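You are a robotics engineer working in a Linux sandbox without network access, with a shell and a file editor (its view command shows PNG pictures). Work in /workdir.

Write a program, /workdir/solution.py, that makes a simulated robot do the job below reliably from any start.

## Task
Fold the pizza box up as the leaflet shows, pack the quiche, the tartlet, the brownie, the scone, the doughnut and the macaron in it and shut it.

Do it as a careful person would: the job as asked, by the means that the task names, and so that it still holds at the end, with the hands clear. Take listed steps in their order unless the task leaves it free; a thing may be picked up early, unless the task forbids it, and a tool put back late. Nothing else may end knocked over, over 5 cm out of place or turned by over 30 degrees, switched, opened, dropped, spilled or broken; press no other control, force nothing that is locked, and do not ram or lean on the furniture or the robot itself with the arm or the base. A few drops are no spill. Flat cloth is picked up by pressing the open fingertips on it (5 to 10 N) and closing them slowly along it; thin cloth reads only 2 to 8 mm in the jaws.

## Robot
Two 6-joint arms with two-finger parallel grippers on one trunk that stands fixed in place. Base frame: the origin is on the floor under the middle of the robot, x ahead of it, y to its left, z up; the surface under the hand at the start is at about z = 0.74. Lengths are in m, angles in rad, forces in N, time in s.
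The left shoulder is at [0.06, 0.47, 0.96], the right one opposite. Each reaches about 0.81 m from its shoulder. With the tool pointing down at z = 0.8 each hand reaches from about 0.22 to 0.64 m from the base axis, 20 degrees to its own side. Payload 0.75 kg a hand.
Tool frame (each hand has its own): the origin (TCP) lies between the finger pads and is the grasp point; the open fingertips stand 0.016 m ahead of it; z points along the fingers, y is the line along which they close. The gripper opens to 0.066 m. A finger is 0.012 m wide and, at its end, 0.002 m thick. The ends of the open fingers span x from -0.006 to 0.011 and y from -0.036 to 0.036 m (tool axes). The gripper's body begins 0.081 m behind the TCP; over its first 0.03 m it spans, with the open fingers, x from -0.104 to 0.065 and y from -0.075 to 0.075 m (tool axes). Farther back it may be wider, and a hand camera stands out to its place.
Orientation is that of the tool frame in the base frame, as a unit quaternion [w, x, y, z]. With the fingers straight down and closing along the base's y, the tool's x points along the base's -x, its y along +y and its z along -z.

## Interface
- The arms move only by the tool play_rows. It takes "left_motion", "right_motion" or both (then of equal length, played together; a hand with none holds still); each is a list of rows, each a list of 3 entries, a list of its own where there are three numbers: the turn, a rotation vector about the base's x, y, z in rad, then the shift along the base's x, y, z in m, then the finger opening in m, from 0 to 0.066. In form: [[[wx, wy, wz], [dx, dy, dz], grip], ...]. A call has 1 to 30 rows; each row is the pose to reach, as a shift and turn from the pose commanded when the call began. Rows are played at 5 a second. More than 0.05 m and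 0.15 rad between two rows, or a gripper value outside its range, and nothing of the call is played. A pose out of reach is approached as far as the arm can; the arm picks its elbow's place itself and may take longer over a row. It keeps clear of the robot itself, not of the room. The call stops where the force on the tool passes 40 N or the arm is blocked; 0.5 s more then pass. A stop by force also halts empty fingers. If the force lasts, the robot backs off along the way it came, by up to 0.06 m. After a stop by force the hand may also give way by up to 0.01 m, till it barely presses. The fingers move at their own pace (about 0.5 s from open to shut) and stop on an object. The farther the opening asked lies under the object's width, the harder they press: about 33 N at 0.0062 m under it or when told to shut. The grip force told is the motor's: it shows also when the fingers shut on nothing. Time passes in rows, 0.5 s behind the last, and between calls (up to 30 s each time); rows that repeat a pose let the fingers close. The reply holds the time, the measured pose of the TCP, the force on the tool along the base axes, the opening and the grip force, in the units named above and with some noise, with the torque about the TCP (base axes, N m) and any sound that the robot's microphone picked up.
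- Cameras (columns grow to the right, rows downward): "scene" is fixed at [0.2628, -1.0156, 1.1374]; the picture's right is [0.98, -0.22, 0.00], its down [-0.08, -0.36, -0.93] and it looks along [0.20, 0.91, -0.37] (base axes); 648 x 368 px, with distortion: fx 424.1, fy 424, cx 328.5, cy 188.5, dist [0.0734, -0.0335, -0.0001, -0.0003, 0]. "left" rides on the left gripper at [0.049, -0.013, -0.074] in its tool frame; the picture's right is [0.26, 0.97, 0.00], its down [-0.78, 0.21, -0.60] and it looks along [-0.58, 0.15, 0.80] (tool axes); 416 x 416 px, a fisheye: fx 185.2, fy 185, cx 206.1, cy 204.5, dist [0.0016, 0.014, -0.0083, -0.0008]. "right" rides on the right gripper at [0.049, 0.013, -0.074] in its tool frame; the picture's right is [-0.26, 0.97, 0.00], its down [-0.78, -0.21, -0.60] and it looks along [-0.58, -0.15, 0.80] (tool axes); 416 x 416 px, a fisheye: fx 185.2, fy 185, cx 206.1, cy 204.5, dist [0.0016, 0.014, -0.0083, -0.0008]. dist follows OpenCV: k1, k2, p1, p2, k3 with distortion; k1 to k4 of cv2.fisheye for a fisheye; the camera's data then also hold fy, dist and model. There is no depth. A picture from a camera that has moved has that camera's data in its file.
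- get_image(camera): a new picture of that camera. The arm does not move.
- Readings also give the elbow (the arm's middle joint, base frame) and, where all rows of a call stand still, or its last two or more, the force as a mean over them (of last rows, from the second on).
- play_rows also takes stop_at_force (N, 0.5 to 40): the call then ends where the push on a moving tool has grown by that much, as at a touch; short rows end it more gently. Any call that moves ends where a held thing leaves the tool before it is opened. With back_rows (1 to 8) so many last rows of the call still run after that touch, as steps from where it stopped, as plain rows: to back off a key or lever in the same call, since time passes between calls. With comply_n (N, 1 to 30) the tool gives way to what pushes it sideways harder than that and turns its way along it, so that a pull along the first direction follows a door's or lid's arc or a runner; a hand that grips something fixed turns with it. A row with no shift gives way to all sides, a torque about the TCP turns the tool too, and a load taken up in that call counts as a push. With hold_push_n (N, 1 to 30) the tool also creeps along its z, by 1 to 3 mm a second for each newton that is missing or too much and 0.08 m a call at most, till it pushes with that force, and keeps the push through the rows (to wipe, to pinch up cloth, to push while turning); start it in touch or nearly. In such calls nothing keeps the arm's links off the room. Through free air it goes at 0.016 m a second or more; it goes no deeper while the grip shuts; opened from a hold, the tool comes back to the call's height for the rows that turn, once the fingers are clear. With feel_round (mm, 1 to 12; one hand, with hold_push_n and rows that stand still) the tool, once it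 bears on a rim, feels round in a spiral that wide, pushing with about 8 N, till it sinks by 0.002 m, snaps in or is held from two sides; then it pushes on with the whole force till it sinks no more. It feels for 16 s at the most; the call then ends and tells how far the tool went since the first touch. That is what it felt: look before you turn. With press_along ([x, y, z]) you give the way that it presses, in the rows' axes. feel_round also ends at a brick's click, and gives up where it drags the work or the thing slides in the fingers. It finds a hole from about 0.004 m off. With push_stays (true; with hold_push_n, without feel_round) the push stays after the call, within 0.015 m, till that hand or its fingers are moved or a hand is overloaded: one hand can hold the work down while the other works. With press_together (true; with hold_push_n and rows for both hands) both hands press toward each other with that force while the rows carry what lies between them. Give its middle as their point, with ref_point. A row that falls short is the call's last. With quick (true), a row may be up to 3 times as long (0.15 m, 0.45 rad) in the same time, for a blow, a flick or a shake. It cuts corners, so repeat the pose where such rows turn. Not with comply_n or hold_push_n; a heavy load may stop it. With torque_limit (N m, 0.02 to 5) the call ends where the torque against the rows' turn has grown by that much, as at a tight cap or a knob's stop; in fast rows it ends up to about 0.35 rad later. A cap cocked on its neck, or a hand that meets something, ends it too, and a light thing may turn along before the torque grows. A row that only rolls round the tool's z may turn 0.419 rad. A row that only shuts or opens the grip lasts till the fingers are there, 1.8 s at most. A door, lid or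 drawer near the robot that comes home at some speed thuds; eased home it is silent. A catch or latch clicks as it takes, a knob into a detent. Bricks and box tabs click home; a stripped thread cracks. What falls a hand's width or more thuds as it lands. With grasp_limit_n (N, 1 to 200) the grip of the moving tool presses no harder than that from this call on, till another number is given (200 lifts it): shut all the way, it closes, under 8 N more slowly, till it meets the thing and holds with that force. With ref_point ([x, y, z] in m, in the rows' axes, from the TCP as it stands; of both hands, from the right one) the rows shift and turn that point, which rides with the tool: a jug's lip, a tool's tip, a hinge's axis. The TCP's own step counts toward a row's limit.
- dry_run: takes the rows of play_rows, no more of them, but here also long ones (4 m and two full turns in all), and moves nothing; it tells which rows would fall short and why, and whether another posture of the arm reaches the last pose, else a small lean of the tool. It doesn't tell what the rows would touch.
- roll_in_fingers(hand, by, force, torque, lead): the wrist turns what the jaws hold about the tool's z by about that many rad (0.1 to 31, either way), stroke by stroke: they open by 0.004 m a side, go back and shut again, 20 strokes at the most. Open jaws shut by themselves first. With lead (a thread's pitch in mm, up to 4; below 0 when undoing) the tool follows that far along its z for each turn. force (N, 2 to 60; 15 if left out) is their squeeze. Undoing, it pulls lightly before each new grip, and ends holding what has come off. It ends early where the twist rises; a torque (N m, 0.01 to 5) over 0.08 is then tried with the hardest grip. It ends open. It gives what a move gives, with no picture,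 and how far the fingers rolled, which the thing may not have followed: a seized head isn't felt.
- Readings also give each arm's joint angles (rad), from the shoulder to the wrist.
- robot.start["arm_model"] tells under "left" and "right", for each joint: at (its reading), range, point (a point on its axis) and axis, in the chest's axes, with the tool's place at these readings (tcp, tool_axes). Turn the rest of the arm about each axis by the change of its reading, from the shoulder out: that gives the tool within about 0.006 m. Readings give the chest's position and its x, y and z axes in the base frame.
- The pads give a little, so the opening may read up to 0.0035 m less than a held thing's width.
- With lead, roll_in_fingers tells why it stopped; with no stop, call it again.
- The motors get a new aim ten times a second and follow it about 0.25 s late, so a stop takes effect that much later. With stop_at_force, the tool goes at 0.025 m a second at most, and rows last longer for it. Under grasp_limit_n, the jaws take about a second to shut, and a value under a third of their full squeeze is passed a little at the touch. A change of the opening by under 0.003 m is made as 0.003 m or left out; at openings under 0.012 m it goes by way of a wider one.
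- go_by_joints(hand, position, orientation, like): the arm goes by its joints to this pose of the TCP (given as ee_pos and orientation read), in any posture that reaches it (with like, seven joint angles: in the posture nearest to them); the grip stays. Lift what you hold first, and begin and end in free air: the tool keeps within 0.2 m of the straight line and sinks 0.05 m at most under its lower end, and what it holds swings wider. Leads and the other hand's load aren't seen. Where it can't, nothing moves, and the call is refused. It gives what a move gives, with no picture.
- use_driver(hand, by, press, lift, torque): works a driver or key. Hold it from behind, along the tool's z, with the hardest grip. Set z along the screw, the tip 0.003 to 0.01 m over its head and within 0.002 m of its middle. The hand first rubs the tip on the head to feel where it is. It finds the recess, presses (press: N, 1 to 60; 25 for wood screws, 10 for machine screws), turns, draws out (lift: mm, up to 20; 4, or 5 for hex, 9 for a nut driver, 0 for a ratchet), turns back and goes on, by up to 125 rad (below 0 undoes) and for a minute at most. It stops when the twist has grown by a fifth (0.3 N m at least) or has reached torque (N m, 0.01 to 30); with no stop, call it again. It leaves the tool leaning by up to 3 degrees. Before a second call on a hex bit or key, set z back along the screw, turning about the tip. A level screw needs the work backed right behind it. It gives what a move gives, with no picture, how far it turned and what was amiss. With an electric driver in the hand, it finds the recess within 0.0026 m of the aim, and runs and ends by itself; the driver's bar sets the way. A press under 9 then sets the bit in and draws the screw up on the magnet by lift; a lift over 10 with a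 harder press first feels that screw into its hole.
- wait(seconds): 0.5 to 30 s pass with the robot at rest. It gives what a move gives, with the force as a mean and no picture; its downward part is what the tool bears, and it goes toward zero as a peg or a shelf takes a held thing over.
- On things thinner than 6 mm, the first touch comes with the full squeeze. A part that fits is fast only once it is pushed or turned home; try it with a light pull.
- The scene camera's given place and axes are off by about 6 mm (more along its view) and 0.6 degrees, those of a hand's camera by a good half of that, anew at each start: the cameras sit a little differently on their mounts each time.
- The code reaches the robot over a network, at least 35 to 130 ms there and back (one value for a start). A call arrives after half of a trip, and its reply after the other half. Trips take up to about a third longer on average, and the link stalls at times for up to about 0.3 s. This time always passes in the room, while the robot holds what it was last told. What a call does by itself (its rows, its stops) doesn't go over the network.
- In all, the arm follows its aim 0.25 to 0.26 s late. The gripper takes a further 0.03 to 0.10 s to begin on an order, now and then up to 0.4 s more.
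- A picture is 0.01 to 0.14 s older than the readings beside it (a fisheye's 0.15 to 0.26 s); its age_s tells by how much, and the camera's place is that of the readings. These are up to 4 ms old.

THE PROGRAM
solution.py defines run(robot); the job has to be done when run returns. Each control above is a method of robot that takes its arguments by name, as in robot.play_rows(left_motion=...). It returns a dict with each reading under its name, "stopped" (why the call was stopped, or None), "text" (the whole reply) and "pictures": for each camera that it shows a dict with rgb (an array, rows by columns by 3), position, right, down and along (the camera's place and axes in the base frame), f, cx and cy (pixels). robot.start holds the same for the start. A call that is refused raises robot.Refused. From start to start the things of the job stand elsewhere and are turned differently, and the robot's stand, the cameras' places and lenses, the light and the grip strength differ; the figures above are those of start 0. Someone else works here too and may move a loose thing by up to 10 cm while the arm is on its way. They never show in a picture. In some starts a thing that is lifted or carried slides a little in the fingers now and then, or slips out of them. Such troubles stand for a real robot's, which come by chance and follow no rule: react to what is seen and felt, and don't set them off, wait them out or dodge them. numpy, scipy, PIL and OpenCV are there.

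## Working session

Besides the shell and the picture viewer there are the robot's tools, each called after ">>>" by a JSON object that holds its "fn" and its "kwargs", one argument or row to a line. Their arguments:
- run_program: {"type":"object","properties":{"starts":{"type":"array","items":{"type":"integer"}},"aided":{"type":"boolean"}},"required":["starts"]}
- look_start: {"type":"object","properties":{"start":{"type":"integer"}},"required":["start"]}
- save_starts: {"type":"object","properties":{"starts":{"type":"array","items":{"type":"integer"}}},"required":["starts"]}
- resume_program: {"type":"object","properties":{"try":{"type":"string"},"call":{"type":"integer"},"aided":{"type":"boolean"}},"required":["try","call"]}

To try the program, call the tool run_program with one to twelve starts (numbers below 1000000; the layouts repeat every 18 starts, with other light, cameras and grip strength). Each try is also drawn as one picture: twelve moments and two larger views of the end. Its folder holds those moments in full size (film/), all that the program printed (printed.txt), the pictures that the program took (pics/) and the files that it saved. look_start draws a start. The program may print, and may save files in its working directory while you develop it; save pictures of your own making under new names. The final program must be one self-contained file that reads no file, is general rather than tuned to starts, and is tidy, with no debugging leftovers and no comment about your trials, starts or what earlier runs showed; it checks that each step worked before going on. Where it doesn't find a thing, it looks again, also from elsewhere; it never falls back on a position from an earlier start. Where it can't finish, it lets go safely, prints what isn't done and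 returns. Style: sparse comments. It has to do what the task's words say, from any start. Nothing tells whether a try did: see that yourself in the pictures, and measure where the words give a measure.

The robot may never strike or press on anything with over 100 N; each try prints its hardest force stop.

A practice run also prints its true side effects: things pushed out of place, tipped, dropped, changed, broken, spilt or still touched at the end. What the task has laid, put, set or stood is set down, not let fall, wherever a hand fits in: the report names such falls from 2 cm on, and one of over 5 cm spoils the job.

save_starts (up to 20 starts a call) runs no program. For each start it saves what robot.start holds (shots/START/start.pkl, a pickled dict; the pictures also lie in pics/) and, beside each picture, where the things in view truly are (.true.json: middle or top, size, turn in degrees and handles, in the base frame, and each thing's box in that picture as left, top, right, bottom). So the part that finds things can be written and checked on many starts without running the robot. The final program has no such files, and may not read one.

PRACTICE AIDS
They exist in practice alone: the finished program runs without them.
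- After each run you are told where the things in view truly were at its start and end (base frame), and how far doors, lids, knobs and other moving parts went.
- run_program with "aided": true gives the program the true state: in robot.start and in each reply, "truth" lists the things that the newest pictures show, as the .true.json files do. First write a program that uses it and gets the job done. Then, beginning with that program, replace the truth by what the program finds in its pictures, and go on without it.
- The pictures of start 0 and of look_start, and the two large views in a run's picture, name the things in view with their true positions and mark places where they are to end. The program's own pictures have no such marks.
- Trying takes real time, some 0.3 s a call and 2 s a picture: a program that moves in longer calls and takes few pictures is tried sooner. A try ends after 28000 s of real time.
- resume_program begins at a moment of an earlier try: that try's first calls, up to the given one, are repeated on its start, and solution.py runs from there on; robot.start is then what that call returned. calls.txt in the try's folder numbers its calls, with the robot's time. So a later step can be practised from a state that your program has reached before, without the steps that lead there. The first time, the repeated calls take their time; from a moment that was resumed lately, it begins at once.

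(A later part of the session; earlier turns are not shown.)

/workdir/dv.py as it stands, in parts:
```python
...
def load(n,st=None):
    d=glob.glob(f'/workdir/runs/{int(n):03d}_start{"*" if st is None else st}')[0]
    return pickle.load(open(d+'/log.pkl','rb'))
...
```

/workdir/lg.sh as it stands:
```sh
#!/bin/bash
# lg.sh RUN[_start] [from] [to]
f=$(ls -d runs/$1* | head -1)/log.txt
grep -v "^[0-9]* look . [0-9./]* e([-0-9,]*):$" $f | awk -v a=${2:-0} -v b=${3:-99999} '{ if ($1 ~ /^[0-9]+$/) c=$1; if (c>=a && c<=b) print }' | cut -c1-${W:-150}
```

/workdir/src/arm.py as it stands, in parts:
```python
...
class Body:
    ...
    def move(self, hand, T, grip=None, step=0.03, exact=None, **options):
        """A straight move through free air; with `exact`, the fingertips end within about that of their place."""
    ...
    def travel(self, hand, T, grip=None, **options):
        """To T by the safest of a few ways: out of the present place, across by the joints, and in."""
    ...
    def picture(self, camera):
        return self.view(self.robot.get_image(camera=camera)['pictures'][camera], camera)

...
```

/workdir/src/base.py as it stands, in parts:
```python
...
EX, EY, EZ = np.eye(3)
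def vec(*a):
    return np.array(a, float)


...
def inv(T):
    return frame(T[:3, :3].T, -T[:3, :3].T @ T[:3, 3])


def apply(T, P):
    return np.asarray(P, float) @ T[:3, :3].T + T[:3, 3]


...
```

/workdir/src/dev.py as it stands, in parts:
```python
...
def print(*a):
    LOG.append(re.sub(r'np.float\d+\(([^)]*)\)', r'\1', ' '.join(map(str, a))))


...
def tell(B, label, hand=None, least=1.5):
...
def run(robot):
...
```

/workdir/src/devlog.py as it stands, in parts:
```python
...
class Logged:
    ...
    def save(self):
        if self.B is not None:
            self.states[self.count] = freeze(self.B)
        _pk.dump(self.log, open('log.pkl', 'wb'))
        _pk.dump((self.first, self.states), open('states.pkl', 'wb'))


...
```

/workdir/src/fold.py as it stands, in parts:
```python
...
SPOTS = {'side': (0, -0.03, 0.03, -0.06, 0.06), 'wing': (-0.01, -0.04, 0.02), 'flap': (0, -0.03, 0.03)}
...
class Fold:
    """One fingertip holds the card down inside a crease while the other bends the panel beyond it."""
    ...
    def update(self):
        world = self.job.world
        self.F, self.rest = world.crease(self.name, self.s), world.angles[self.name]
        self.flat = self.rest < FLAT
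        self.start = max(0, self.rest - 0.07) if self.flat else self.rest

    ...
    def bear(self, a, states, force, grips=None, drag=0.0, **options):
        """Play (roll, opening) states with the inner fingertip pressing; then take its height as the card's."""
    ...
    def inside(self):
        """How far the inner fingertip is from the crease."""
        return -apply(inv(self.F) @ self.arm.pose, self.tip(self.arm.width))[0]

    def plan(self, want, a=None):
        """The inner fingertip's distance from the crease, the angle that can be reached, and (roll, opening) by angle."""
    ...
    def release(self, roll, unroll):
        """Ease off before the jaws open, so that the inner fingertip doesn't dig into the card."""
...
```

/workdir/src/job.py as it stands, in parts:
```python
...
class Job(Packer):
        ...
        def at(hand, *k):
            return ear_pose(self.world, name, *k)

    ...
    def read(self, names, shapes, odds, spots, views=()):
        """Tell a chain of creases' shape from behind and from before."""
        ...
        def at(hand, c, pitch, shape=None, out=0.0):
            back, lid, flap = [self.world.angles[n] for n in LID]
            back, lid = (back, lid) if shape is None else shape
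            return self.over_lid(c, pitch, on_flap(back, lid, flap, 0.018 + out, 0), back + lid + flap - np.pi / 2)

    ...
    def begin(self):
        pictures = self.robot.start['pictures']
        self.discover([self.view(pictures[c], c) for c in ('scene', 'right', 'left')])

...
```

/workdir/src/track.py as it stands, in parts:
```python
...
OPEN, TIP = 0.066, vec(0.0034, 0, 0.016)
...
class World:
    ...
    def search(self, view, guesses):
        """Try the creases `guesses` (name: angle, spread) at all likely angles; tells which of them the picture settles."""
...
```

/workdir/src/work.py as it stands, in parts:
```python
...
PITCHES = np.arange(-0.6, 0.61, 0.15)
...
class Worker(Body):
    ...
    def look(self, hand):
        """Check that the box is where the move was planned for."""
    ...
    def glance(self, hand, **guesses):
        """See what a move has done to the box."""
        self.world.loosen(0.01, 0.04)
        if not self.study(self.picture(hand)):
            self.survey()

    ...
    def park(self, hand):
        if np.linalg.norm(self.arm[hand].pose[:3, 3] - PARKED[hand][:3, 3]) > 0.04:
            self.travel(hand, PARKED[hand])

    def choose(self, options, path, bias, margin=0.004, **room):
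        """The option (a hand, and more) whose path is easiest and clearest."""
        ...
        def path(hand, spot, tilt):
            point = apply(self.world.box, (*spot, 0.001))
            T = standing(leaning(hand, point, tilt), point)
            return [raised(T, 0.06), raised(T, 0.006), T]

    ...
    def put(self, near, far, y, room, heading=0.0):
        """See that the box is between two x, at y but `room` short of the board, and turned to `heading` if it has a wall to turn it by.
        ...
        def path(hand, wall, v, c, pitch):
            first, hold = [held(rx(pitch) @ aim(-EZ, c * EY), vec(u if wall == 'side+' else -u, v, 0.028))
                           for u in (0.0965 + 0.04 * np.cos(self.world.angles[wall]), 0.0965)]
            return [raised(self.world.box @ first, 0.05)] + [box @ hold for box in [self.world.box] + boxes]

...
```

```bash
cd /workdir; cat src/arm.py
```

```text
STIFFNESS = vec(108, 312, 212, 67, 138, 31)
FRICTION = vec(4.5, 11.7, 6.5, 2.8, 3, 4) * 1e-3
SCATTER = vec(1.3, 1.3, 2.2, 3, 3.5, 3.5) * 1e-3
SLACK = vec(1.2, 1.2, 2, 3, 3, 3) * 1e-3
DECK = (0.175, 0.84)
FINGER = np.array([(.003, .003, .008, .006), (.002, .006, -.007, .010), (0, .009, -.025, .015), (0, .012, -.048, .022)])
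PALM = np.array([(.05, 0, -.08, .025), (-.083, 0, -.115, .03), (-.045, 0, -.125, .025), (0, 0, -.13, .036), (0, 0, -.17, .04),
                 (0, 0, -.21, .04), (.005, .02, -.095, .026), (.005, -.02, -.095, .026)])
BULK = np.vstack([PALM[:2], [(.005, s * .055, -.092, .022) for s in (-1, 1)]])
OTHER = dict(zip(HANDS, HANDS[::-1]))


class Trouble(Exception):
    """A step went wrong and may be tried again."""


def sag(hand, q):
    T, on, axes = chain(hand, q)
    return (np.cross(T[:3, 3] - 0.1 * T[:3, 2] - on, EZ) * axes).sum(1) * vec(0, .044, .04, .09, .06, 0)


def held(R, point, local=TIP):
    """The tool pose with these axes that has the tool's point `local` at `point`."""
    return frame(R, point - R @ local)


def raised(T, height):
    return frame(T[:3, :3], T[:3, 3] + height * EZ)


def line(A, B, step=0.03, turn=0.1):
    n = int(max(np.linalg.norm(B[:3, 3] - A[:3, 3]) / step, np.linalg.norm(logr(B[:3, :3] @ A[:3, :3].T)) / turn)) + 1
    return [blend(A, B, k / n) for k in range(1, n + 1)]


def through(poses, step=0.03, turn=0.1):
    return [T for A, B in zip(poses, poses[1:]) for T in line(A, B, step, turn)]


def backed(T, distance):
    return T @ frame(p=(0, 0, -distance))


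def wrench(T, force, at=TIP):
    return np.r_[force, np.cross(T[:3, :3] @ at, force)]


def deck_gap(spheres):
    return (np.hypot((spheres[:, 0] - DECK[0]).clip(0), (spheres[:, 2] - DECK[1]).clip(0)) - spheres[:, 3]).min()


def strain(hand, poses):
    """How awkward the worst stretch of this path is; over 1 it can't be played."""
    worst, q = 0, None
    for T in poses[:1] + through(poses, 0.06, 0.25):
        last, q = q, ik(hand, T, q)
        worst = max(worst, (stretch(hand, T) - 0.53) / 0.06, (0.4 - np.minimum(q - Q_LOW, Q_HIGH - q).min()) / 0.3,
                    (0.45 - q[4]) / 0.4, 0 if last is None else (np.abs(q - last).max() - 0.3) / 0.5,
                    (0.016 - deck_gap(np.c_[apply(T, BULK[:, :3]), BULK[:, 3]])) / 0.013)
    return worst


def balls(hand, T, width):
    """Spheres that stand for the hand and forearm, from the fingertips back."""
    fingers = [(x, s * (width / 2 + y), z, r) for x, y, z, r in FINGER for s in (-1, 1)]
    tool = np.vstack([fingers, [(.005, s * max(.04, width / 2 + .021), -.092, .022) for s in (-1, 1)], PALM])
    on = chain(hand, ik(hand, T))[1]
    return np.vstack([np.c_[apply(T, tool[:, :3]), tool[:, 3]], np.c_[np.linspace(on[3], on[2], 6)[1:], np.full(5, .04)]])


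def gap(a, b):
    return (np.linalg.norm(a[:, None, :3] - b[:, :3], axis=2) - a[:, None, 3] - b[:, 3]).min()


def slab_gap(spheres, T, shape):
    """The least distance from spheres to a flat convex outline in the frame T."""
    p = apply(inv(T), spheres[:, :3])
    return (np.hypot(beyond(p, shape).clip(0), p[:, 2]) - spheres[:, 3]).min()


def whole_arm(hand, T, width):
    on = chain(hand, ik(hand, T))[1]
    return np.vstack([balls(hand, T, width), np.c_[np.linspace(on[2], on[0] - 0.1 * EZ, 9), np.full(9, .05)]])


class Arm:
    """Turns true tool poses into commands, allowing for sag, friction, play and the force to be put on."""

    def __init__(self, hand, world, reply):
        self.hand, self.world = hand, world
        self.way, self.grip, self.extra = np.zeros(6), OPEN, np.zeros(6)
        self.lag = np.c_[np.zeros(6), FRICTION]
        self.doubt = np.array([np.diag([0.004**2, (0.25 * f)**2]) for f in FRICTION])
        self.take(reply)
        self.relax()
        self.resync()

    def take(self, reply):
        self.read = tool_frame(reply, self.hand)
        self.q = joints(reply, self.hand)
        if stretch(self.hand, self.read) < 0.59 and abs(self.q[4]) > 0.3:
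            self.q = ik(self.hand, self.read, self.q)
        self.width = reply[self.hand + '_grip_width']
        self.squeeze = reply[self.hand + '_finger_force']
        self.force = np.array(reply.get(self.hand + '_mean force', reply[self.hand + '_wrist_force']))

    def relax(self):
        self.command = fk(self.hand, self.q + 0.9 * sag(self.hand, self.q))

    def resync(self):
        self.goal, self.wanted, self.load, self.extra = self.pose, self.q.copy(), np.zeros(6), np.zeros(6)
        self.doubt[:, 0, 0] += 0.006**2

    @property
    def pose(self):
        return self.world.tool(self.hand, self.q, self.way, self.read)

    def plan(self, poses, loads):
        """For each pose: the command, and what the joints should then read."""
        rows, way = [], self.way
        wanted = self.wanted if self.load.any() or self.extra.any() else self.q
        active = np.full(6, self.extra.any())
        for T, load in zip(poses, loads):
            q = ik(self.hand, T, wanted)
            step = q - self.world.error(self.hand, q, way) - wanted
            moves = (step * way > 0) & (active | (np.abs(step) > SLACK / 2)) | (np.abs(step) > SLACK * np.where(active, 0.5, 1.5))
            way, active = np.where(moves, np.sign(step), way), active | moves
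            wanted = np.where(moves, q - self.world.error(self.hand, q, way), wanted)
            push = jacobian(self.hand, q).T @ load / STIFFNESS
            aimed = wanted + sag(self.hand, wanted) + self.lag[:, 0] + self.lag[:, 1] * np.where(active, way, np.clip(2 * push / FRICTION, -0.7, 0.7)) + push + self.extra
            rows.append((fk(self.hand, aimed), way, wanted, T, load))
        return rows

    def learn(self, before):
        """After a move through free air: how far each joint rests behind its command."""
        behind = ik(self.hand, self.command, self.q) - self.q - sag(self.hand, self.q)
        self.doubt[:, 0, 0] += min(0.005 * np.linalg.norm(self.q - before), 0.004)**2
        for j in np.flatnonzero(np.abs(self.q - before) > 0.004):
            h = vec(1, self.way[j])
            spread = h @ self.doubt[j] @ h + SCATTER[j]**2
            gain = self.doubt[j] @ h / spread
            self.lag[j] += gain * np.clip(behind[j] - h @ self.lag[j], -3 * spread**0.5, 3 * spread**0.5)
            self.doubt[j] -= np.outer(gain, h @ self.doubt[j])


class Body:
    def __init__(self, robot):
        self.robot, self.world = robot, World()
        self.arm = {h: Arm(h, self.world, robot.start) for h in HANDS}
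        self.sounds, self.fixtures = [], []

    def take(self, reply):
        for arm in self.arm.values():
            arm.take(reply)
        self.sounds += [str(v) for k, v in reply.items() if 'sound' in k or 'hear' in k]

    def play(self, hand, poses, grips=None, loads=None, free=False, firm=0.0, carrying=False, **options):
        """Move a hand through true poses, with an opening and a push for each or for all."""
        arm, other, n = self.arm[hand], self.arm[OTHER[hand]], len(poses)
        grips = np.broadcast_to(arm.grip if grips is None else grips, n).clip(0, OPEN)
        arm.extra = np.clip(arm.extra + firm * (arm.wanted - arm.q), -0.08, 0.08) if firm else np.zeros(6)
        todo = list(zip(arm.plan(poses, np.broadcast_to(0.0 if loads is None else loads, (n, 6))), grips))
        while todo:
            rows, kept, before = [], other.command, arm.q
            for row, grip in todo:
                rows += [((C, *row[1:]), grip) for C in line(rows[-1][0][0] if rows else arm.command, row[0], 0.048, 0.145)]
            part, todo = rows[:30], rows[30:]
            (_, arm.way, arm.wanted, arm.goal, arm.load), arm.grip = part[-1]
            stop = self.send(hand, [(row[0], grip) for row, grip in part], **options)
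            gave = re.search(r'row (\d+).*left the tool', stop)
            if gave and not carrying:
                todo = rows[np.clip(int(gave[1]) - 1, 1, len(part)):]
                if other.load.any() or other.extra.any():
                    self.send(other.hand, [(C, other.grip) for C in line(other.command, kept, 0.048, 0.145)])
            elif stop:
                for arm in self.arm.values():
                    arm.resync()
                raise Trouble(stop)
        if free:
            arm.learn(before)

    def send(self, hand, rows, **options):
        """Play commanded poses and openings; tells why they were cut short. A stop relaxes both arms."""
        A = self.arm[hand].command
        motion = [[logr(C[:3, :3] @ A[:3, :3].T).tolist(), (C[:3, 3] - A[:3, 3]).tolist(), float(grip)] for C, grip in rows]
        reply = self.robot.play_rows(**{hand + '_motion': motion}, **options)
        self.take(reply)
        self.arm[hand].command = rows[-1][0]
        if reply['stopped']:
            print('  stop', hand, reply['stopped'][8:60])  #dev
            for arm in self.arm.values():
                arm.relax()
        return reply['stopped'] or ''.join(str(v) for k, v in reply.items() if 'out of reach' in k)

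    def move(self, hand, T, grip=None, step=0.03, exact=None, **options):
        """A straight move through free air; with `exact`, the fingertips end within about that of their place."""
        arm = self.arm[hand]
        poses = line(arm.goal, T, step)
        if exact and len(poses) > 1:
            poses.insert(-1, blend(poses[-2], T, 0.75))
        self.play(hand, poses, grip, free=True, **options)
        for _ in range(2 if exact else 0):
            if self.miss(hand) > exact:
                self.play(hand, [T], free=True)

    def miss(self, hand):
        arm = self.arm[hand]
        tips = [TIP + s * arm.width / 2 * EY for s in (-1, 1)]
        return np.linalg.norm(apply(arm.pose, tips) - apply(arm.goal, tips), axis=1).max()

    def room(self, hand, poses, width=OPEN, skip=(), tips=0, frames=None):
        """The least gap to anything, leaving out the panels `skip` and the first `tips` spheres of each finger."""
        spheres = np.vstack([balls(hand, T, w)[2 * tips:] for T, w in zip(poses, np.broadcast_to(width, len(poses)))])
        other, frames = self.arm[OTHER[hand]], frames or self.world.frames()
        gaps = [slab_gap(spheres, frames[n], PANELS[n][3]) for n in NAMES if n not in skip]
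        gaps += [(spheres[:, 2] - spheres[:, 3]).min() - TABLE, deck_gap(spheres)]
        gaps += [gap(spheres, balls(other.hand, other.pose, other.width)) - 0.01]
        return min(gaps + [slab_gap(spheres, T, shape) for T, shape in self.fixtures])

    def cost(self, hand, poses, width=OPEN, margin=0.012, tips=3, **options):
        awkward = strain(hand, poses)
        if awkward > 3:
            return 10 + awkward
        return awkward + 3 * max(0, awkward - 0.9) + max(0, margin - self.room(hand, poses, width, tips=tips, **options)) * 100

    def travel(self, hand, T, grip=None, **options):
        """To T by the safest of a few ways: out of the present place, across by the joints, and in."""
        arm = self.arm[hand]
        width = max(arm.width, grip or 0)

        def ways(X):
            return [[X]] + [[X, raised(X, h)] for h in (0.03, 0.07, 0.12, 0.2)] + \
                   [[X, backed(X, d), raised(backed(X, d), h)] for d in (0.04, 0.09) for h in (0, 0.06, 0.14)]

        def rated(X, w):
            least = min(0.015, self.room(hand, [X], w, tips=1) - 0.002)
            return [(max(0, strain(hand, P) - max(0.9, strain(hand, [X]))) * 10 + len(through(P)) * 0.01 +
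                     max(0, least - self.room(hand, [X] + through(P, 0.015), w, tips=1)) * 300, P) for P in ways(X)]

        def across(A, B):
            return [fk(hand, q) for q in np.linspace(ik(hand, A, arm.q), ik(hand, B), 14)]

        pairs = sorted(((a + b, out, back) for a, out in rated(arm.goal, arm.width) for b, back in rated(T, width)), key=lambda k: k[0])
        best = (np.inf,)
        for base, out, back in pairs:
            if base < best[0]:
                total = base + max(0, 0.03 - self.room(hand, across(out[-1], back[-1]), width)) * 60
                best = min(best, (total, out, back), key=lambda k: k[0])
        _, out, back = best
        if best[0] > 1.2: print('travel cost', hand, round(best[0], 2), len(out), len(back))  #dev
        if len(out) > 1:
            self.play(hand, through(out), free=True)
        try:
            self.jump(hand, back[-1])
        except self.robot.Refused:
            print('refused')  #dev
            self.play(hand, across(out[-1], back[-1]), free=True)
        if len(back) > 2:
            self.move(hand, back[1], grip)
        self.move(hand, T, grip, **options)

    def jump(self, hand, T):
        """Go by the joints, which also makes the commanded pose known again."""
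        arm = self.arm[hand]
        q = ik(hand, T) - self.world.error(hand, ik(hand, T), 0)
        q = q + sag(hand, q)
        C, before = fk(hand, q), arm.q
        x, y, z, w = Rot.from_matrix(C[:3, :3]).as_quat()
        self.take(self.robot.go_by_joints(hand=hand, position=C[:3, 3].tolist(), orientation=[w, x, y, z],
                                          like=np.insert(q, 2, 0).tolist()))
        arm.way = np.where(np.abs(arm.q - before) > 0.01, np.sign(arm.q - before), arm.way)
        arm.command, arm.goal, arm.wanted, arm.load, arm.extra = C, arm.pose, arm.q, np.zeros(6), np.zeros(6)
        arm.learn(before)

    def picture(self, camera):
        return self.view(self.robot.get_image(camera=camera)['pictures'][camera], camera)

    def view(self, cam, camera):
        spheres = np.vstack([whole_arm(h, a.pose, a.width) for h, a in self.arm.items() if h != camera])
        if camera == 'scene':
            return View(cam, camera).mask(camera_frame(cam), spheres)
        arm, mount = self.arm[camera], self.world.mount(camera)
        return View(cam, camera, arm.q, arm.way, arm.read).mask(arm.pose @ mount, spheres, mount, arm.width)
```

```bash
cd /workdir; cat src/main.py; cat src/x5.py | head -40; python3 t42.py 113_start35 'side.F|flapF' | cut -c1-170; python3 t42.py 11 'F' | awk '/^##/{if(n)print n,ok"/"t; n=$2; ok=0;t=0; next} {t++; if ($0 !~ /d1[3-9]a/) ok++} END{print n,ok"/"t}'
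```

```text
def job(robot):
    B = begin(robot, Job)
    print('LEFT', B.work()[:1])


def job(robot):
    B = begin(robot, Job)
    arm = B.arm['right']
    name, c = ('side-', -1) if robot.count < 100 else ('wing-', 1)
    B.world.set_angle(name, 0.0, 0.01)
    f = Fold(B, name, 'right', c, 0, 0)
    p = apply(inv(f.F) @ arm.pose, f.tip(arm.width))
    f.F = f.F @ frame(p=(0, p[1], 0))
    f.floor = p[2] - CARD / 2
    f.release(0.87, False)
    f.expect(1.0)
    tell(B, 'released', 'right')
    B.glance('right')
## 113_start35
0 side- c/d-1a6 4:4/d-5a7 22:24/d-5a8 40:43/d-3a8 57:25/d19a9>5 =25
88 side+ c/d2a7 4:4/d-3a11 22:22/d-2a11>3 40:5/d17a11 =5
111 side+ c/d5a5 7:8/d-1a9>5 25:27/d-1a9 43:45/d2a9 60:62/d2a10 =28
448 flap c/d1a16 4:3/d-2a22>5 22:22/d-1a24 40:41/d-1a24 57:59/d0a24 =26
110_start10 4/7
110_start11 6/7
110_start13 5/8
110_start15 5/7
110_start16 6/9
110_start4 5/7
111_start11 0/0
112_start19 0/0Traceback (most recent call last):
  File "/workdir/t42.py", line 7, in <module>
    for l in open(d+'/log.txt'):
             ~~~~^^^^^^^^^^^^^^
FileNotFoundError: [Errno 2] No such file or directory: '/workdir/runs/112_start19/log.txt'
```

```bash
cd /workdir; python3 - <<'E'
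import glob,re,subprocess,collections
out=subprocess.run("for r in 096 097 101 110 113; do python3 t42.py $r F; done",shell=True,capture_output=True,text=True).stdout
res=collections.OrderedDict()
for l in out.splitlines():
    if l.startswith('##'): cur=l[3:]; res[cur]=collections.OrderedDict(); continue
    p=l.split(); name=p[1]
    toks=[k for k in p[2:] if ':' in k]
    lost=[i for i,k in enumerate(toks) if int(re.search(r'/d(-?\d+)',k)[1])>=13]
    nc=sum(k.startswith('c/') for k in p[2:])
    res[cur].setdefault(name,[]).append(('c'*(nc-1))+(str(lost[0]) if lost else '.' if toks else 'x'))
for k,v in res.items(): print(k.ljust(12),'  '.join(f'{n}:{"".join(x)}'.ljust(12) for n,x in v.items()))
E
```

```text
096_start1   side-:3.      side+:2.      flap:.        wing-:3.    
096_start5   side-:2.      side+:2.1     flap:.        wing-:322     wing+:1221  
096_start6   side-:2.      side+:2.      flap:.        wing-:.       wing+:.     
096_start9   side-:.2      side+:2.      flap:1.       wing-:.       wing+:22    
097_start0   side-:.       side+:.       flap:.        wing-:.       wing+:31    
097_start1   side-:.       side+:..      flap:.        wing-:.       wing+:3.    
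097_start14  side-:.       side+:..      flap:.        wing-:.       wing+:.1    
097_start8   side-:.c1     side+:.1      flap:.        wing-:.       wing+:31    
101_start12  side-:.     
101_start2   side-:.       side+:.     
101_start3   side-:.       side+:.       flap:.        wing-:.       wing+:3     
101_start7   side-:.       side+:.       flap:.        wing-:.       wing+:.     
110_start10  side-:.       side+:1.      flap:.        wing-:3       wing+:2.    
110_start11  side-:.       side+:.       flap:..       wing-:.       wing+:3.    
110_start13  side-:.       side+:1.      flap:.        wing-:1.      wing+:2.    
110_start15  side-:.       side+:2.      flap:3.       wing-:.       wing+:.     
110_start16  side-:x.      side+:1.      flap:.        wing-:2.      wing+:2.    
110_start4   side-:2.      side+:.       flap:2.       wing-:.       wing+:.     
113_start18  side-:.       side+:.       flap:.        wing-:.       wing+:2.    
113_start20  side-:.       side+:2.      flap:3        wing-:.       wing+:2.    
113_start30  side-:.       side+:3       flap:.        wing-:.       wing+:2.    
113_start35  side-:3       side+:2.      flap:.        wing-:11111.  wing+:111111111111
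```

```bash
cd /workdir; cp src/fold.py src/fold_v5.py; cp src/job.py src/job_v5.py; cp src/work.py src/work_v5.py
cat > src/x8.py <<'E'


def stroke(B, name, roll0=-0.045, squeezes=(6, 14), single=False, upto=0.38, drag=10, press=27, nip=0.016, lag=0.0):
    print(f'## {name} roll0 {roll0} sq {squeezes} drag {drag} press {press} lag {lag}')
    B.put(*((0.41, 0.425, -0.13, 0.15) if name == 'wing-' else (0.39, 0.42, -0.09, 0.15, -0.5)))
    B.park('left')
    how = B.choose(product(['right'], (-1, 1), PITCHES, SPOTS['wing']), lambda *k: Fold(B, name, *k).path(3.1),
                   lambda hand, c, pitch, s: abs(pitch) * 8 + 3 * abs(s), skip=[name], width=0.04)
    f = Fold(B, name, *how)
    arm = f.arm
    B.travel('right', f.at(f.plan(3.1)[0], 0.035, 0, OPEN), OPEN)
    B.look('right')
    f.update()
    a, end, state = f.plan(3.1)
    w, roll = state(f.start)[1], roll0
    wide = min(OPEN, w + 0.005)
    B.move('right', f.at(a, 0.009, roll, wide), wide, exact=0.0015)
    f.bear(a, [(roll, wide)] * 3, [1, 4, 6])
    f.bear(a, [(roll, x) for x in (wide, wide, w + 0.002, w, w)], press, [wide] + [0] * 4, grasp_limit_n=6)

    def say(label):
        R = inv(f.F) @ arm.pose
        tips = [apply(R, TIP + s * f.c * arm.width / 2 * EY) * 1e3 for s in (-1, 1)]
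        tell(B, f'{label} in({tips[0][0]:.1f},{tips[0][2]:.1f}) out({tips[1][0]:.1f},{tips[1][2]:.1f}) pitch {R[1, 2]:.3f}', 'right', 0.3)
    say('catch')
    if single:
        B.picture('right')
    below = roll - state(f.start)[0]
    a, end, state = f.plan(f.start + 1, np.clip(f.inside(), 0.002, a))
    chunks = [(vec(0.03, 0.06, 0.07, 0.07), squeezes[0])]
    second = np.r_[0.07, np.linspace(0.07, upto, 9)]
    chunks += [(second[k:k + 2], squeezes[1]) for k in range(0, 10, 2)] if single else [(second, squeezes[1])]
    for angles, squeeze in chunks:
        states = [(r + below - lag * min(1, (t - 0.07) / 0.1) * (t > 0.07), x) for t, (r, x) in zip(angles, map(state, angles))]
        grips = [min(x - nip, max(arm.grip, arm.width - 0.002)) for _, x in states]
        f.bear(a, states, press, grips, drag, grasp_limit_n=float(squeeze))
        say(f'bend {np.degrees(angles[-1]):.0f} r{states[-1][0]:.3f}')
        if single:
            B.picture('right')
        if not (arm.squeeze > 3 or arm.width > states[-1][1] - 0.012):
            break
    else:
        print('HELD')
    ok = arm.squeeze > 3
    f.release(max(0, states[-1][0]), False)
    B.glance('right')
    return ok


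def job(robot):
    B = begin(robot, Job)
    stroke(B, 'wing+', single=True)
    stroke(B, 'wing+', roll0=-0.075) or stroke(B, 'wing+', squeezes=(6, 8))
E
./mk.py x8 113_start35@624 | cut -c1-80
```

```text
/workdir/runs/113_start35 624 ['clock']
```

>>> {"fn": "resume_program", "kwargs": {
  "try": "113_start35",
  "call": 624,
  "aided": true
}}

```text
start 35: the program ran to its end; ended at 1081 s after 51 calls; force stops 0; side effects: tartbox flap is still touched; picture: runs/114_start35/film.png
truly, at the start (base frame, m): pizza box middle [0.394, -0.216, 0.741], turned 166.0 degrees; quiche middle [0.491, 0.295, 0.759], turned -146.0 degrees; pizza box inside top [0.394, -0.217, 0.743], turned 166.0 degrees; tartlet middle [0.423, 0.249, 0.759], turned -146.0 degrees; brownie middle [0.537, 0.226, 0.76], turned -146.0 degrees; scone middle [0.469, 0.181, 0.763], turned -146.0 degrees; doughnut middle [0.582, 0.158, 0.761], turned -146.0 degrees; macaron middle [0.514, 0.113, 0.761], turned -146.0 degrees; pizza box right front ear middle [0.306, -0.063, 0.741], turned to -0.0 degrees (shut 90.0, open 0.0); pizza box right side middle [0.276, -0.187, 0.741], turned to 0.0 degrees (shut 90.0, open 0.0); pizza box front wall middle [0.424, -0.092, 0.741], turned to -0.0 degrees (shut 90.0, open 0.0); pizza box wall top middle [0.431, -0.065, 0.741], turned to -0.0 degrees (shut 90.0, open 0.0); pizza box inner wall middle [0.437, -0.038, 0.741], turned to 0.0 degrees (shut 90.0, open 0.0); pastry board middle [0.503, 0.204, 0.745], turned -146.0 degrees; pizza box right back ear middle [0.247, -0.31, 0.741], turned to 0.0 degrees (shut 90.0, open 0.0); pizza box left front ear middle [0.542, -0.12, 0.741], turned to -0.0 degrees (shut 90.0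, open 0.0)
truly, at the end (base frame, m): pizza box middle [0.404, -0.112, 0.741], turned 154.0 degrees; quiche middle [0.491, 0.295, 0.759], turned -146.0 degrees; pizza box inside top [0.403, -0.114, 0.743], turned 154.0 degrees; tartlet middle [0.423, 0.249, 0.759], turned -146.0 degrees; brownie middle [0.537, 0.226, 0.76], turned -146.0 degrees; scone middle [0.469, 0.181, 0.763], turned -146.0 degrees; doughnut middle [0.582, 0.158, 0.761], turned -146.0 degrees; macaron middle [0.514, 0.113, 0.761], turned -146.0 degrees; pizza box lid middle [0.294, -0.335, 0.741], turned to -0.0 degrees (shut 90.0, open 0.0); pizza box left lid wing middle [0.393, -0.387, 0.742], turned to 0.1 degrees (shut 90.0, open 0.0); pizza box left back ear middle [0.422, -0.231, 0.767], turned to 88.8 degrees (shut 90.0, open 0.0); pizza box back wall middle [0.348, -0.226, 0.741], turned to 0.0 degrees (shut 90.0, open 0.0); pizza box lid flap middle [0.247, -0.431, 0.759], turned to 58.5 degrees (shut 90.0, open 0.0); pizza box right lid wing middle [0.212, -0.298, 0.761], turned to 95.1 degrees (shut 90.0, open 0.0); pizza box right back ear middle [0.299, -0.17, 0.767], turned to 90.7 degrees (shut 90.0, open 0.0); pizza box left side middle [0.491, -0.155, 0.767], turned to 89.1 degrees (shut 90.0, open 0.0)
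truly, parts that move: pizza box right front ear turns from 90 (shut) to 0 (open) degrees: -0 at the start, -5.9 to 172 on the way, 89.6 at the end; pizza box right side turns from 90 (shut) to 0 (open) degrees: 0 at the start, 0 to 137.4 on the way, 89.1 at the end; pizza box front wall turns from 90 (shut) to 0 (open) degrees: -0 at the start, -0.1 to 91.6 on the way, 89.4 at the end; pizza box wall top turns from 90 (shut) to 0 (open) degrees: -0 at the start, -0.3 to 96.9 on the way, 88.8 at the end; pizza box inner wall turns from 90 (shut) to 0 (open) degrees: 0 at the start, 0 to 109.3 on the way, 90.3 at the end; pizza box right back ear turns from 90 (shut) to 0 (open) degrees: 0 at the start, -5.9 to 172 on the way, 90.7 at the end; pizza box left front ear turns from 90 (shut) to 0 (open) degrees: -0 at the start, -6 to 172 on the way, 89.6 at the end; pizza box back wall turns from 90 (shut) to 0 (open) degrees: -0 at the start, -1.4 to 1.3 on the way, 0 at the end
675 calls, cpu 5
## wing+ roll0 -0.045 sq (6, 14) drag 10 press 27 lag 0.0
## wing+ roll0 -0.075 sq (6, 14) drag 10 press 27 lag 0.0
## wing+ roll0 -0.045 sq (6, 8) drag 10 press 27 lag 0.0
  doubts {'side-': (86, 86)}
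```

```bash
cd /workdir; W=190 ./lg.sh 114 | grep -v chose | cut -c1-170; python3 - <<'E'
import pickle,glob
d=glob.glob('/workdir/runs/114*')[0]
log=pickle.load(open(d+'/log.pkl','rb')); first=pickle.load(open(d+'/states.pkl','rb'))[0]
print([first+i for i,e in enumerate(log) if e[0]=='get_image'])
E
```

```text
## wing+ roll0 -0.045 sq (6, 14) drag 10 press 27 lag 0.0
627 look r 0.84/182 e(2,-3,-1) [fe+~81 !] [fe-~82 !] [be-~67 !] [inner~100 !]: s-=89 fe+=90 fe-=90 be-=91 front=89 top=89 inner=90 box(409,-133,742,-1,t0)
631 put at [ 0.41  -0.118 -0.5  ]: box(412,-113,742,-28,t0) r(-0,-0,-1) w40 g0 F(0,1,-2)
632 look r 0.81/150 e(2,-6,-0) [fe+~81 !] [fe-~81 !] [be-~67 !] [inner~100 !]:
635 look r 0.50/232 0.52/212 0.50/235 e(2,-3,-0) [be-~67 !]: s+=89 be+=89 w-=95 flap=58
638 catch in(-15.3,-0.4) out(41.4,-2.2) pitch 0.005: w+=2 r(2,1,-0) w57 g4 F(7,2,11)
640 bend 4 r0.004 in(-16.4,-0.2) out(40.0,-0.1) pitch 0.004: w+=4 r(-2,1,0) w56 g4 F(13,-1,12)
642 bend 4 r0.004 in(-17.7,-0.4) out(38.7,-0.2) pitch 0.005: flap=58 r(-3,2,-0) w56 g12 F(11,1,20)
644 bend 8 r0.061 in(-16.5,-0.4) out(39.6,2.9) pitch 0.007: w+=9 r(-2,1,-0) w56 g12 F(12,-2,11)
646 bend 13 r0.118 in(-16.4,-0.1) out(39.1,6.3) pitch 0.011: w+=13 r(-2,1,0) w56 g11 F(14,-2,12)
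648 bend 17 r0.175 in(-16.0,0.2) out(23.8,6.7) pitch 0.001: w+=0 flap=59 box(409,-113,742,-27,t0) r(-9,1,-1) w40 g0 F(6,1,15)
652 look r 0.75/224 e(1,-3,-1) [be-~67 !]:
## wing+ roll0 -0.075 sq (6, 14) drag 10 press 27 lag 0.0
655 look r 0.51/206 0.46/214 0.52/197 e(-2,-4,-0) [be-~67 !]:
658 catch in(-8.0,0.5) out(43.9,-2.6) pitch 0.010: flap=58 r(6,-1,-1) w52 g5 F(9,-2,5)
659 bend 4 r-0.025 in(-8.6,0.1) out(43.0,-1.0) pitch 0.003: w+=2 flap=59 r(0,-1,-0) w52 g4 F(12,-3,13)
660 bend 22 r0.236 in(-7.9,0.7) out(26.0,8.5) pitch 0.002: w+=0 flap=59 r(-7,-1,-1) w35 g0 F(6,-1,16)
663 look r 0.73/225 e(-3,-1,-0) [be-~67 !]:
## wing+ roll0 -0.045 sq (6, 8) drag 10 press 27 lag 0.0
  doubts {'side-': (86, 86)}
666 look r 0.53/199 0.53/198 0.53/199 e(-3,-3,-0) [be-~67 !]:
670 catch in(-15.7,0.0) out(45.1,-2.1) pitch 0.003: w+=2 flap=58 r(3,0,-1) w61 g4 F(7,1,10)
671 bend 4 r0.004 in(-17.4,-0.1) out(43.2,0.1) pitch 0.008: w+=5 flap=59 box(405,-112,742,-27,t0) r(-0,-0,-0) w61 g6 F(13,-2,11)
672 bend 22 r0.230 in(-16.8,0.2) out(24.5,9.5) pitch 0.001: w+=0 flap=60 r(-8,1,-1) w42 g0 F(8,1,13)
675 look r 0.75/221 e(-2,-3,-0) [be-~67 !]:
[627, 632, 635, 639, 641, 643, 645, 647, 649, 652, 655, 663, 666, 675]
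```

```bash
cd /workdir; python3 - <<'E'
import pickle,glob,numpy as np
from PIL import Image
d=glob.glob('/workdir/runs/114*')[0]
log=pickle.load(open(d+'/log.pkl','rb')); first=pickle.load(open(d+'/states.pkl','rb'))[0]
W=Image.new('RGB',(1500,900))
for i,k in enumerate((639,641,643,645,647,649)):
    im=Image.fromarray(np.array(log[k-first][2]['pictures']['right']['rgb'],np.uint8)).crop((110,90,310,270)).resize((500,450),Image.LANCZOS)
    W.paste(im,(500*(i%3),450*(i//3)))
W.save('v/a.png')
E
```

```text
(no output)
```

View /workdir/v/a.png

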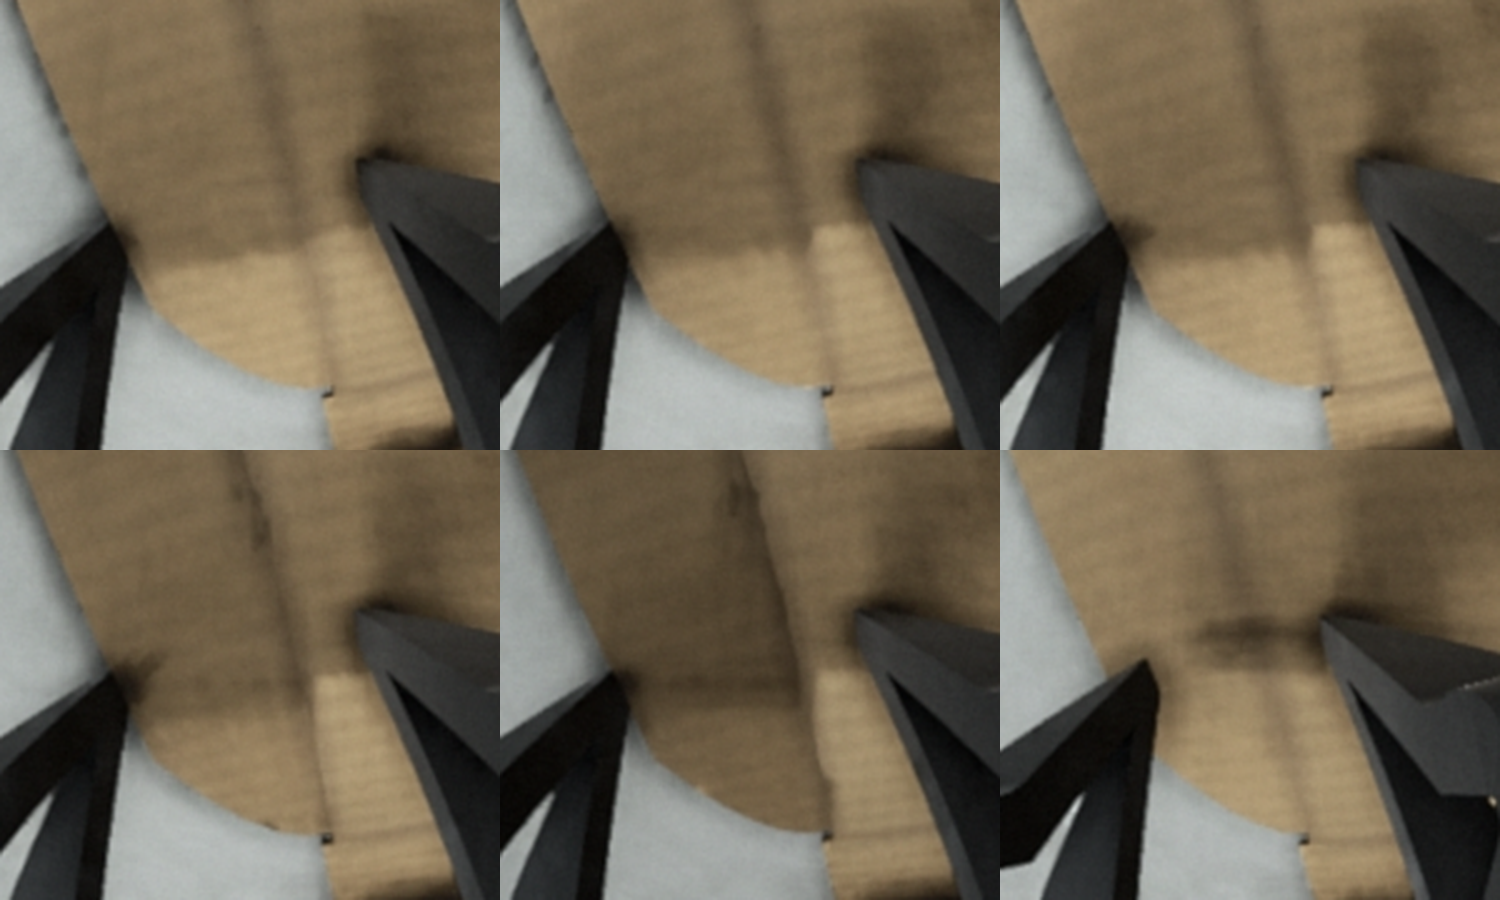

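```bash
cd /workdir; python3 - <<'E'
s=open('src/x8.py').read()
s=s[:s.index('def job')]+'''def job(robot):
    B = begin(robot, Job)
    for kw in (dict(squeezes=(6, 14), drag=0), dict(squeezes=(6, 14), drag=20), dict(squeezes=(6, 22)), dict(squeezes=(6, 30), press=34)):
        if stroke(B, 'wing+', **kw):
            break
'''
open('src/x8.py','w').write(s)
E
./mk.py x8 113_start35@624 | cut -c1-80
```

```text
/workdir/runs/113_start35 624 ['clock']
```

>>> {"fn": "resume_program", "kwargs": {
  "try": "113_start35",
  "call": 624,
  "aided": true
}}

```text
start 35: the program ran to its end; ended at 1100 s after 54 calls; force stops 0; side effects: tartbox flap is still touched; picture: runs/115_start35/film.png
truly, at the start (base frame, m): pizza box middle [0.394, -0.216, 0.741], turned 166.0 degrees; quiche middle [0.491, 0.295, 0.759], turned -146.0 degrees; pizza box inside top [0.394, -0.217, 0.743], turned 166.0 degrees; tartlet middle [0.423, 0.249, 0.759], turned -146.0 degrees; brownie middle [0.537, 0.226, 0.76], turned -146.0 degrees; scone middle [0.469, 0.181, 0.763], turned -146.0 degrees; doughnut middle [0.582, 0.158, 0.761], turned -146.0 degrees; macaron middle [0.514, 0.113, 0.761], turned -146.0 degrees; pizza box right front ear middle [0.306, -0.063, 0.741], turned to -0.0 degrees (shut 90.0, open 0.0); pizza box right side middle [0.276, -0.187, 0.741], turned to 0.0 degrees (shut 90.0, open 0.0); pizza box front wall middle [0.424, -0.092, 0.741], turned to -0.0 degrees (shut 90.0, open 0.0); pizza box wall top middle [0.431, -0.065, 0.741], turned to -0.0 degrees (shut 90.0, open 0.0); pizza box inner wall middle [0.437, -0.038, 0.741], turned to 0.0 degrees (shut 90.0, open 0.0); pastry board middle [0.503, 0.204, 0.745], turned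 -146.0 degrees; pizza box right back ear middle [0.247, -0.31, 0.741], turned to 0.0 degrees (shut 90.0, open 0.0); pizza box left front ear middle [0.542, -0.12, 0.741], turned to -0.0 degrees (shut 90.0, open 0.0)
truly, at the end (base frame, m): pizza box middle [0.375, -0.099, 0.741], turned 159.0 degrees; quiche middle [0.491, 0.295, 0.759], turned -146.0 degrees; pizza box inside top [0.375, -0.101, 0.743], turned 159.0 degrees; tartlet middle [0.423, 0.249, 0.759], turned -146.0 degrees; brownie middle [0.537, 0.226, 0.76], turned -146.0 degrees; scone middle [0.469, 0.181, 0.763], turned -146.0 degrees; doughnut middle [0.582, 0.158, 0.761], turned -146.0 degrees; macaron middle [0.514, 0.113, 0.761], turned -146.0 degrees; pizza box left lid wing middle [0.39, -0.374, 0.742], turned to 0.1 degrees (shut 90.0, open 0.0); pizza box lid middle [0.287, -0.331, 0.741], turned to 0.0 degrees (shut 90.0, open 0.0); pizza box left back ear middle [0.405, -0.216, 0.767], turned to 88.7 degrees (shut 90.0, open 0.0); pizza box back wall middle [0.33, -0.218, 0.741], turned to -0.0 degrees (shut 90.0, open 0.0); pizza box lid flap middle [0.249, -0.431, 0.759], turned to 59.6 degrees (shut 90.0, open 0.0); pizza box right lid wing middle [0.202, -0.302, 0.761], turned to 95.2 degrees (shut 90.0, open 0.0); pizza box right back ear middle [0.276, -0.166, 0.767], turned to 90.6 degrees (shut 90.0, open 0.0); pizza box left side middle [0.466, -0.134, 0.767], turned to 89.1 degrees (shut 90.0, open 0.0)
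truly, parts that move: pizza box right front ear turns from 90 (shut) to 0 (open) degrees: -0 at the start, -0 to -0 on the way, -0 at the end; pizza box right side turns from 90 (shut) to 0 (open) degrees: 0 at the start, 0 to 89.1 on the way, 89.1 at the end; pizza box front wall turns from 90 (shut) to 0 (open) degrees: -0 at the start, -0 to 89.4 on the way, 89.4 at the end; pizza box wall top turns from 90 (shut) to 0 (open) degrees: -0 at the start, -0 to 88.8 on the way, 88.8 at the end; pizza box inner wall turns from 90 (shut) to 0 (open) degrees: 0 at the start, 0 to 90.3 on the way, 90.3 at the end; pizza box right back ear turns from 90 (shut) to 0 (open) degrees: 0 at the start, 0 to 90.7 on the way, 90.6 at the end; pizza box left front ear turns from 90 (shut) to 0 (open) degrees: -0 at the start, -0 to -0 on the way, -0 at the end; pizza box right lid wing turns from 90 (shut) to 0 (open) degrees: 95.3 at the start, 95.1 to 97.5 on the way, 95.2 at the end
678 calls, cpu 6
  doubts {'side-': (87, 87)}
## wing+ roll0 -0.045 sq (6, 22) drag 10 press 27 lag 0.0
  doubts {'side-': (87, 87)}
## wing+ roll0 -0.045 sq (6, 30) drag 10 press 34 lag 0.0
```

```bash
cd /workdir; W=190 ./lg.sh 115 | grep -v 'chose\|look\|doubts' | cut -c1-170
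```

```text
## wing+ roll0 -0.045 sq (6, 14) drag 0 press 27 lag 0.0
631 put at [ 0.41  -0.118 -0.5  ]: box(411,-112,741,-27,t0) r(0,0,-2) w40 g0 F(0,0,-1)
638 catch in(-16.6,-0.3) out(41.3,-2.4) pitch 0.004: w+=2 r(1,2,-0) w58 g6 F(6,3,10)
639 bend 4 r0.004 in(-16.2,-0.6) out(41.5,-0.4) pitch 0.006: w+=5 r(0,2,-0) w58 g6 F(4,2,13)
640 bend 22 r0.227 in(-14.3,0.3) out(25.6,9.1) pitch 0.005: w+=0 r(-6,1,-1) w41 g0 F(2,3,12)
## wing+ roll0 -0.045 sq (6, 14) drag 20 press 27 lag 0.0
649 catch in(-16.8,0.2) out(44.6,-1.9) pitch 0.009: w+=1 r(2,1,-1) w61 g6 F(6,1,10)
650 bend 4 r0.004 in(-21.8,0.5) out(39.3,0.6) pitch 0.007: w+=4 flap=61 box(402,-110,742,-26,t0) r(-4,1,0) w61 g5 F(20,-3,13)
651 bend 22 r0.226 in(-21.6,0.5) out(17.0,8.7) pitch -0.000: w+=0 flap=63 r(-14,2,-2) w40 g0 F(10,-0,18)
## wing+ roll0 -0.045 sq (6, 22) drag 10 press 27 lag 0.0
660 catch in(-16.1,-0.2) out(45.5,-2.4) pitch 0.009: w+=1 flap=58 r(3,0,-1) w62 g5 F(6,1,12)
661 bend 4 r0.004 in(-17.4,-0.2) out(43.9,0.5) pitch 0.010: w+=5 flap=58 box(398,-109,742,-25,t0) r(0,-0,0) w61 g4 F(12,-2,13)
662 bend 22 r0.229 in(-13.0,0.4) out(25.8,9.0) pitch 0.002: w+=0 flap=63 box(386,-104,742,-23,t0) r(-5,-0,-2) w40 g0 F(10,0,11)
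## wing+ roll0 -0.045 sq (6, 30) drag 10 press 34 lag 0.0
673 catch in(-16.1,-0.1) out(45.2,-2.4) pitch 0.004: w+=1 flap=58 r(3,2,-1) w61 g6 F(7,2,13)
674 bend 4 r0.004 in(-17.5,-0.1) out(43.6,0.3) pitch 0.014: w+=5 flap=58 r(0,1,0) w61 g5 F(15,1,16)
675 bend 22 r0.229 in(-10.8,0.5) out(26.3,8.8) pitch 0.007: w+=0 w-=98 flap=62 box(375,-100,742,-21,t0) r(-4,0,-2) w38 g0 F(12,1,15)
```

```bash
cd /workdir; for d in runs/110* runs/113* runs/101_start{3,7}; do echo "## $d"; awk '/ == /{n=$0} /bend 2[2-6]/&&n~/wing/{print}' $d/log.txt | sed 's/ flap=[0-9]*//; s/ box([^)]*)/ B/' | cut -c1-90 | head -5; done
```

```text
## runs/110_start10
466 bend 22 r0.23 (w56) a16: w-=22 r(1,-1,0) w57 g13 F(-11,-3,26)
521 bend 22 r0.24 (w53) a14: w+=21 B r(-2,-3,0) w52 g13 F(10,-3,18)
535 bend 26 r0.24 (w53) a15: w+=31 r(-2,-4,0) w55 g11 F(8,-3,17)
## runs/110_start11
492 bend 22 r0.22 (w58) a20: w-=23 r(2,-1,0) w60 g12 F(-12,-1,26)
543 bend 22 r0.22 (w59) a18: w+=23 r(0,-1,1) w60 g13 F(12,-2,13)
## runs/110_start13
461 bend 22 r0.24 (w55) a14: w-=1 r(8,-0,-2) w39 g0 F(-2,-1,11)
474 bend 22 r0.24 (w54) a15: w-=24 r(1,-2,0) w57 g12 F(-11,-3,26)
524 bend 22 r0.22 (w58) a16: w+=21 B r(-1,1,-0) w54 g9 F(15,-1,8)
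536 bend 24 r0.23 (w57) a14: w+=26 w-=95 B r(-1,0,-0) w49 g9 F(16,1,5)
## runs/110_start15
482 bend 22 r0.24 (w55) a17: w-=22 r(1,-0,0) w57 g13 F(-11,-1,26)
524 bend 22 r0.23 (w56) a17: w+=22 r(-1,-0,0) w57 g12 F(12,-1,15)
## runs/110_start16
535 bend 22 r0.24 (w55) a16: w-=23 r(2,-1,1) w56 g13 F(-10,-2,25)
554 bend 22 r0.23 (w57) a16: w-=29 r(0,1,-0) w57 g12 F(-10,0,25)
607 bend 22 r0.23 (w56) a16: w+=22 r(-1,-1,-1) w55 g13 F(12,-2,13)
619 bend 26 r0.23 (w57) a14: w+=32 B r(1,2,0) w53 g8 F(17,0,7)
## runs/110_start4
548 bend 22 r0.24 (w54) a16: w-=23 r(1,-1,1) w57 g13 F(-12,-1,28)
589 bend 22 r0.23 (w57) a18: w+=23 r(-1,-0,0) w59 g12 F(11,-2,18)
## runs/113_start18
538 bend 22 r0.22 (w59) a21: w-=24 r(1,2,-0) w60 g13 F(-11,-0,26)
579 bend 22 r0.23 (w57) a19: w+=21 r(-3,0,0) w56 g14 F(10,-1,15)
## runs/113_start20
551 bend 22 r0.23 (w56) a17: w-=22 r(1,-1,0) w56 g13 F(-13,-2,30)
609 bend 22 r0.22 (w59) a20: w+=23 B r(-2,-0,1) w60 g12 F(11,-3,20)
621 bend 25 r0.22 (w59) a20: w+=31 r(0,-2,1) w63 g12 F(12,-4,18)
## runs/113_start30
470 bend 22 r0.23 (w55) a16: w-=23 r(0,-3,0) w57 g12 F(-13,-3,31)
523 bend 22 r0.23 (w56) a16: w+=21 B r(-2,1,-0) w53 g10 F(14,-2,10)
536 bend 24 r0.23 (w55) a17: w+=28 r(-1,-3,0) w57 g12 F(10,-3,17)
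## runs/113_start35
508 bend 22 r0.23 (w56) a15: w-=0 r(8,-0,-2) w39 g0 F(-2,-1,16)
519 bend 22 r0.23 (w55) a15: w-=0 r(8,-0,-2) w40 g0 F(-2,-0,12)
537 bend 22 r0.24 (w54) a13: w-=0 r(7,-1,-2) w38 g0 F(-2,1,11)
555 bend 22 r0.22 (w58) a17: w-=0 r(8,1,-2) w41 g0 F(-2,2,13)
568 bend 22 r0.23 (w56) a15: w-=0 r(8,-0,-2) w39 g0 F(-1,0,13)
## runs/101_start3
498 bend 22 r0.22 (w59) a18: w-=24 r(-0,2,0) w60 g12 F(-12,0,30)
553 bend 22 r0.23 (w57) a17: w+=22 r(-1,-1,0) w56 g13 F(11,-4,16)
## runs/101_start7
475 bend 22 r0.23 (w56) a16: w-=22 r(1,-1,0) w57 g12 F(-10,-3,25)
526 bend 22 r0.22 (w59) a20: w+=22 r(-2,-0,-1) w58 g12 F(10,-1,14)
```

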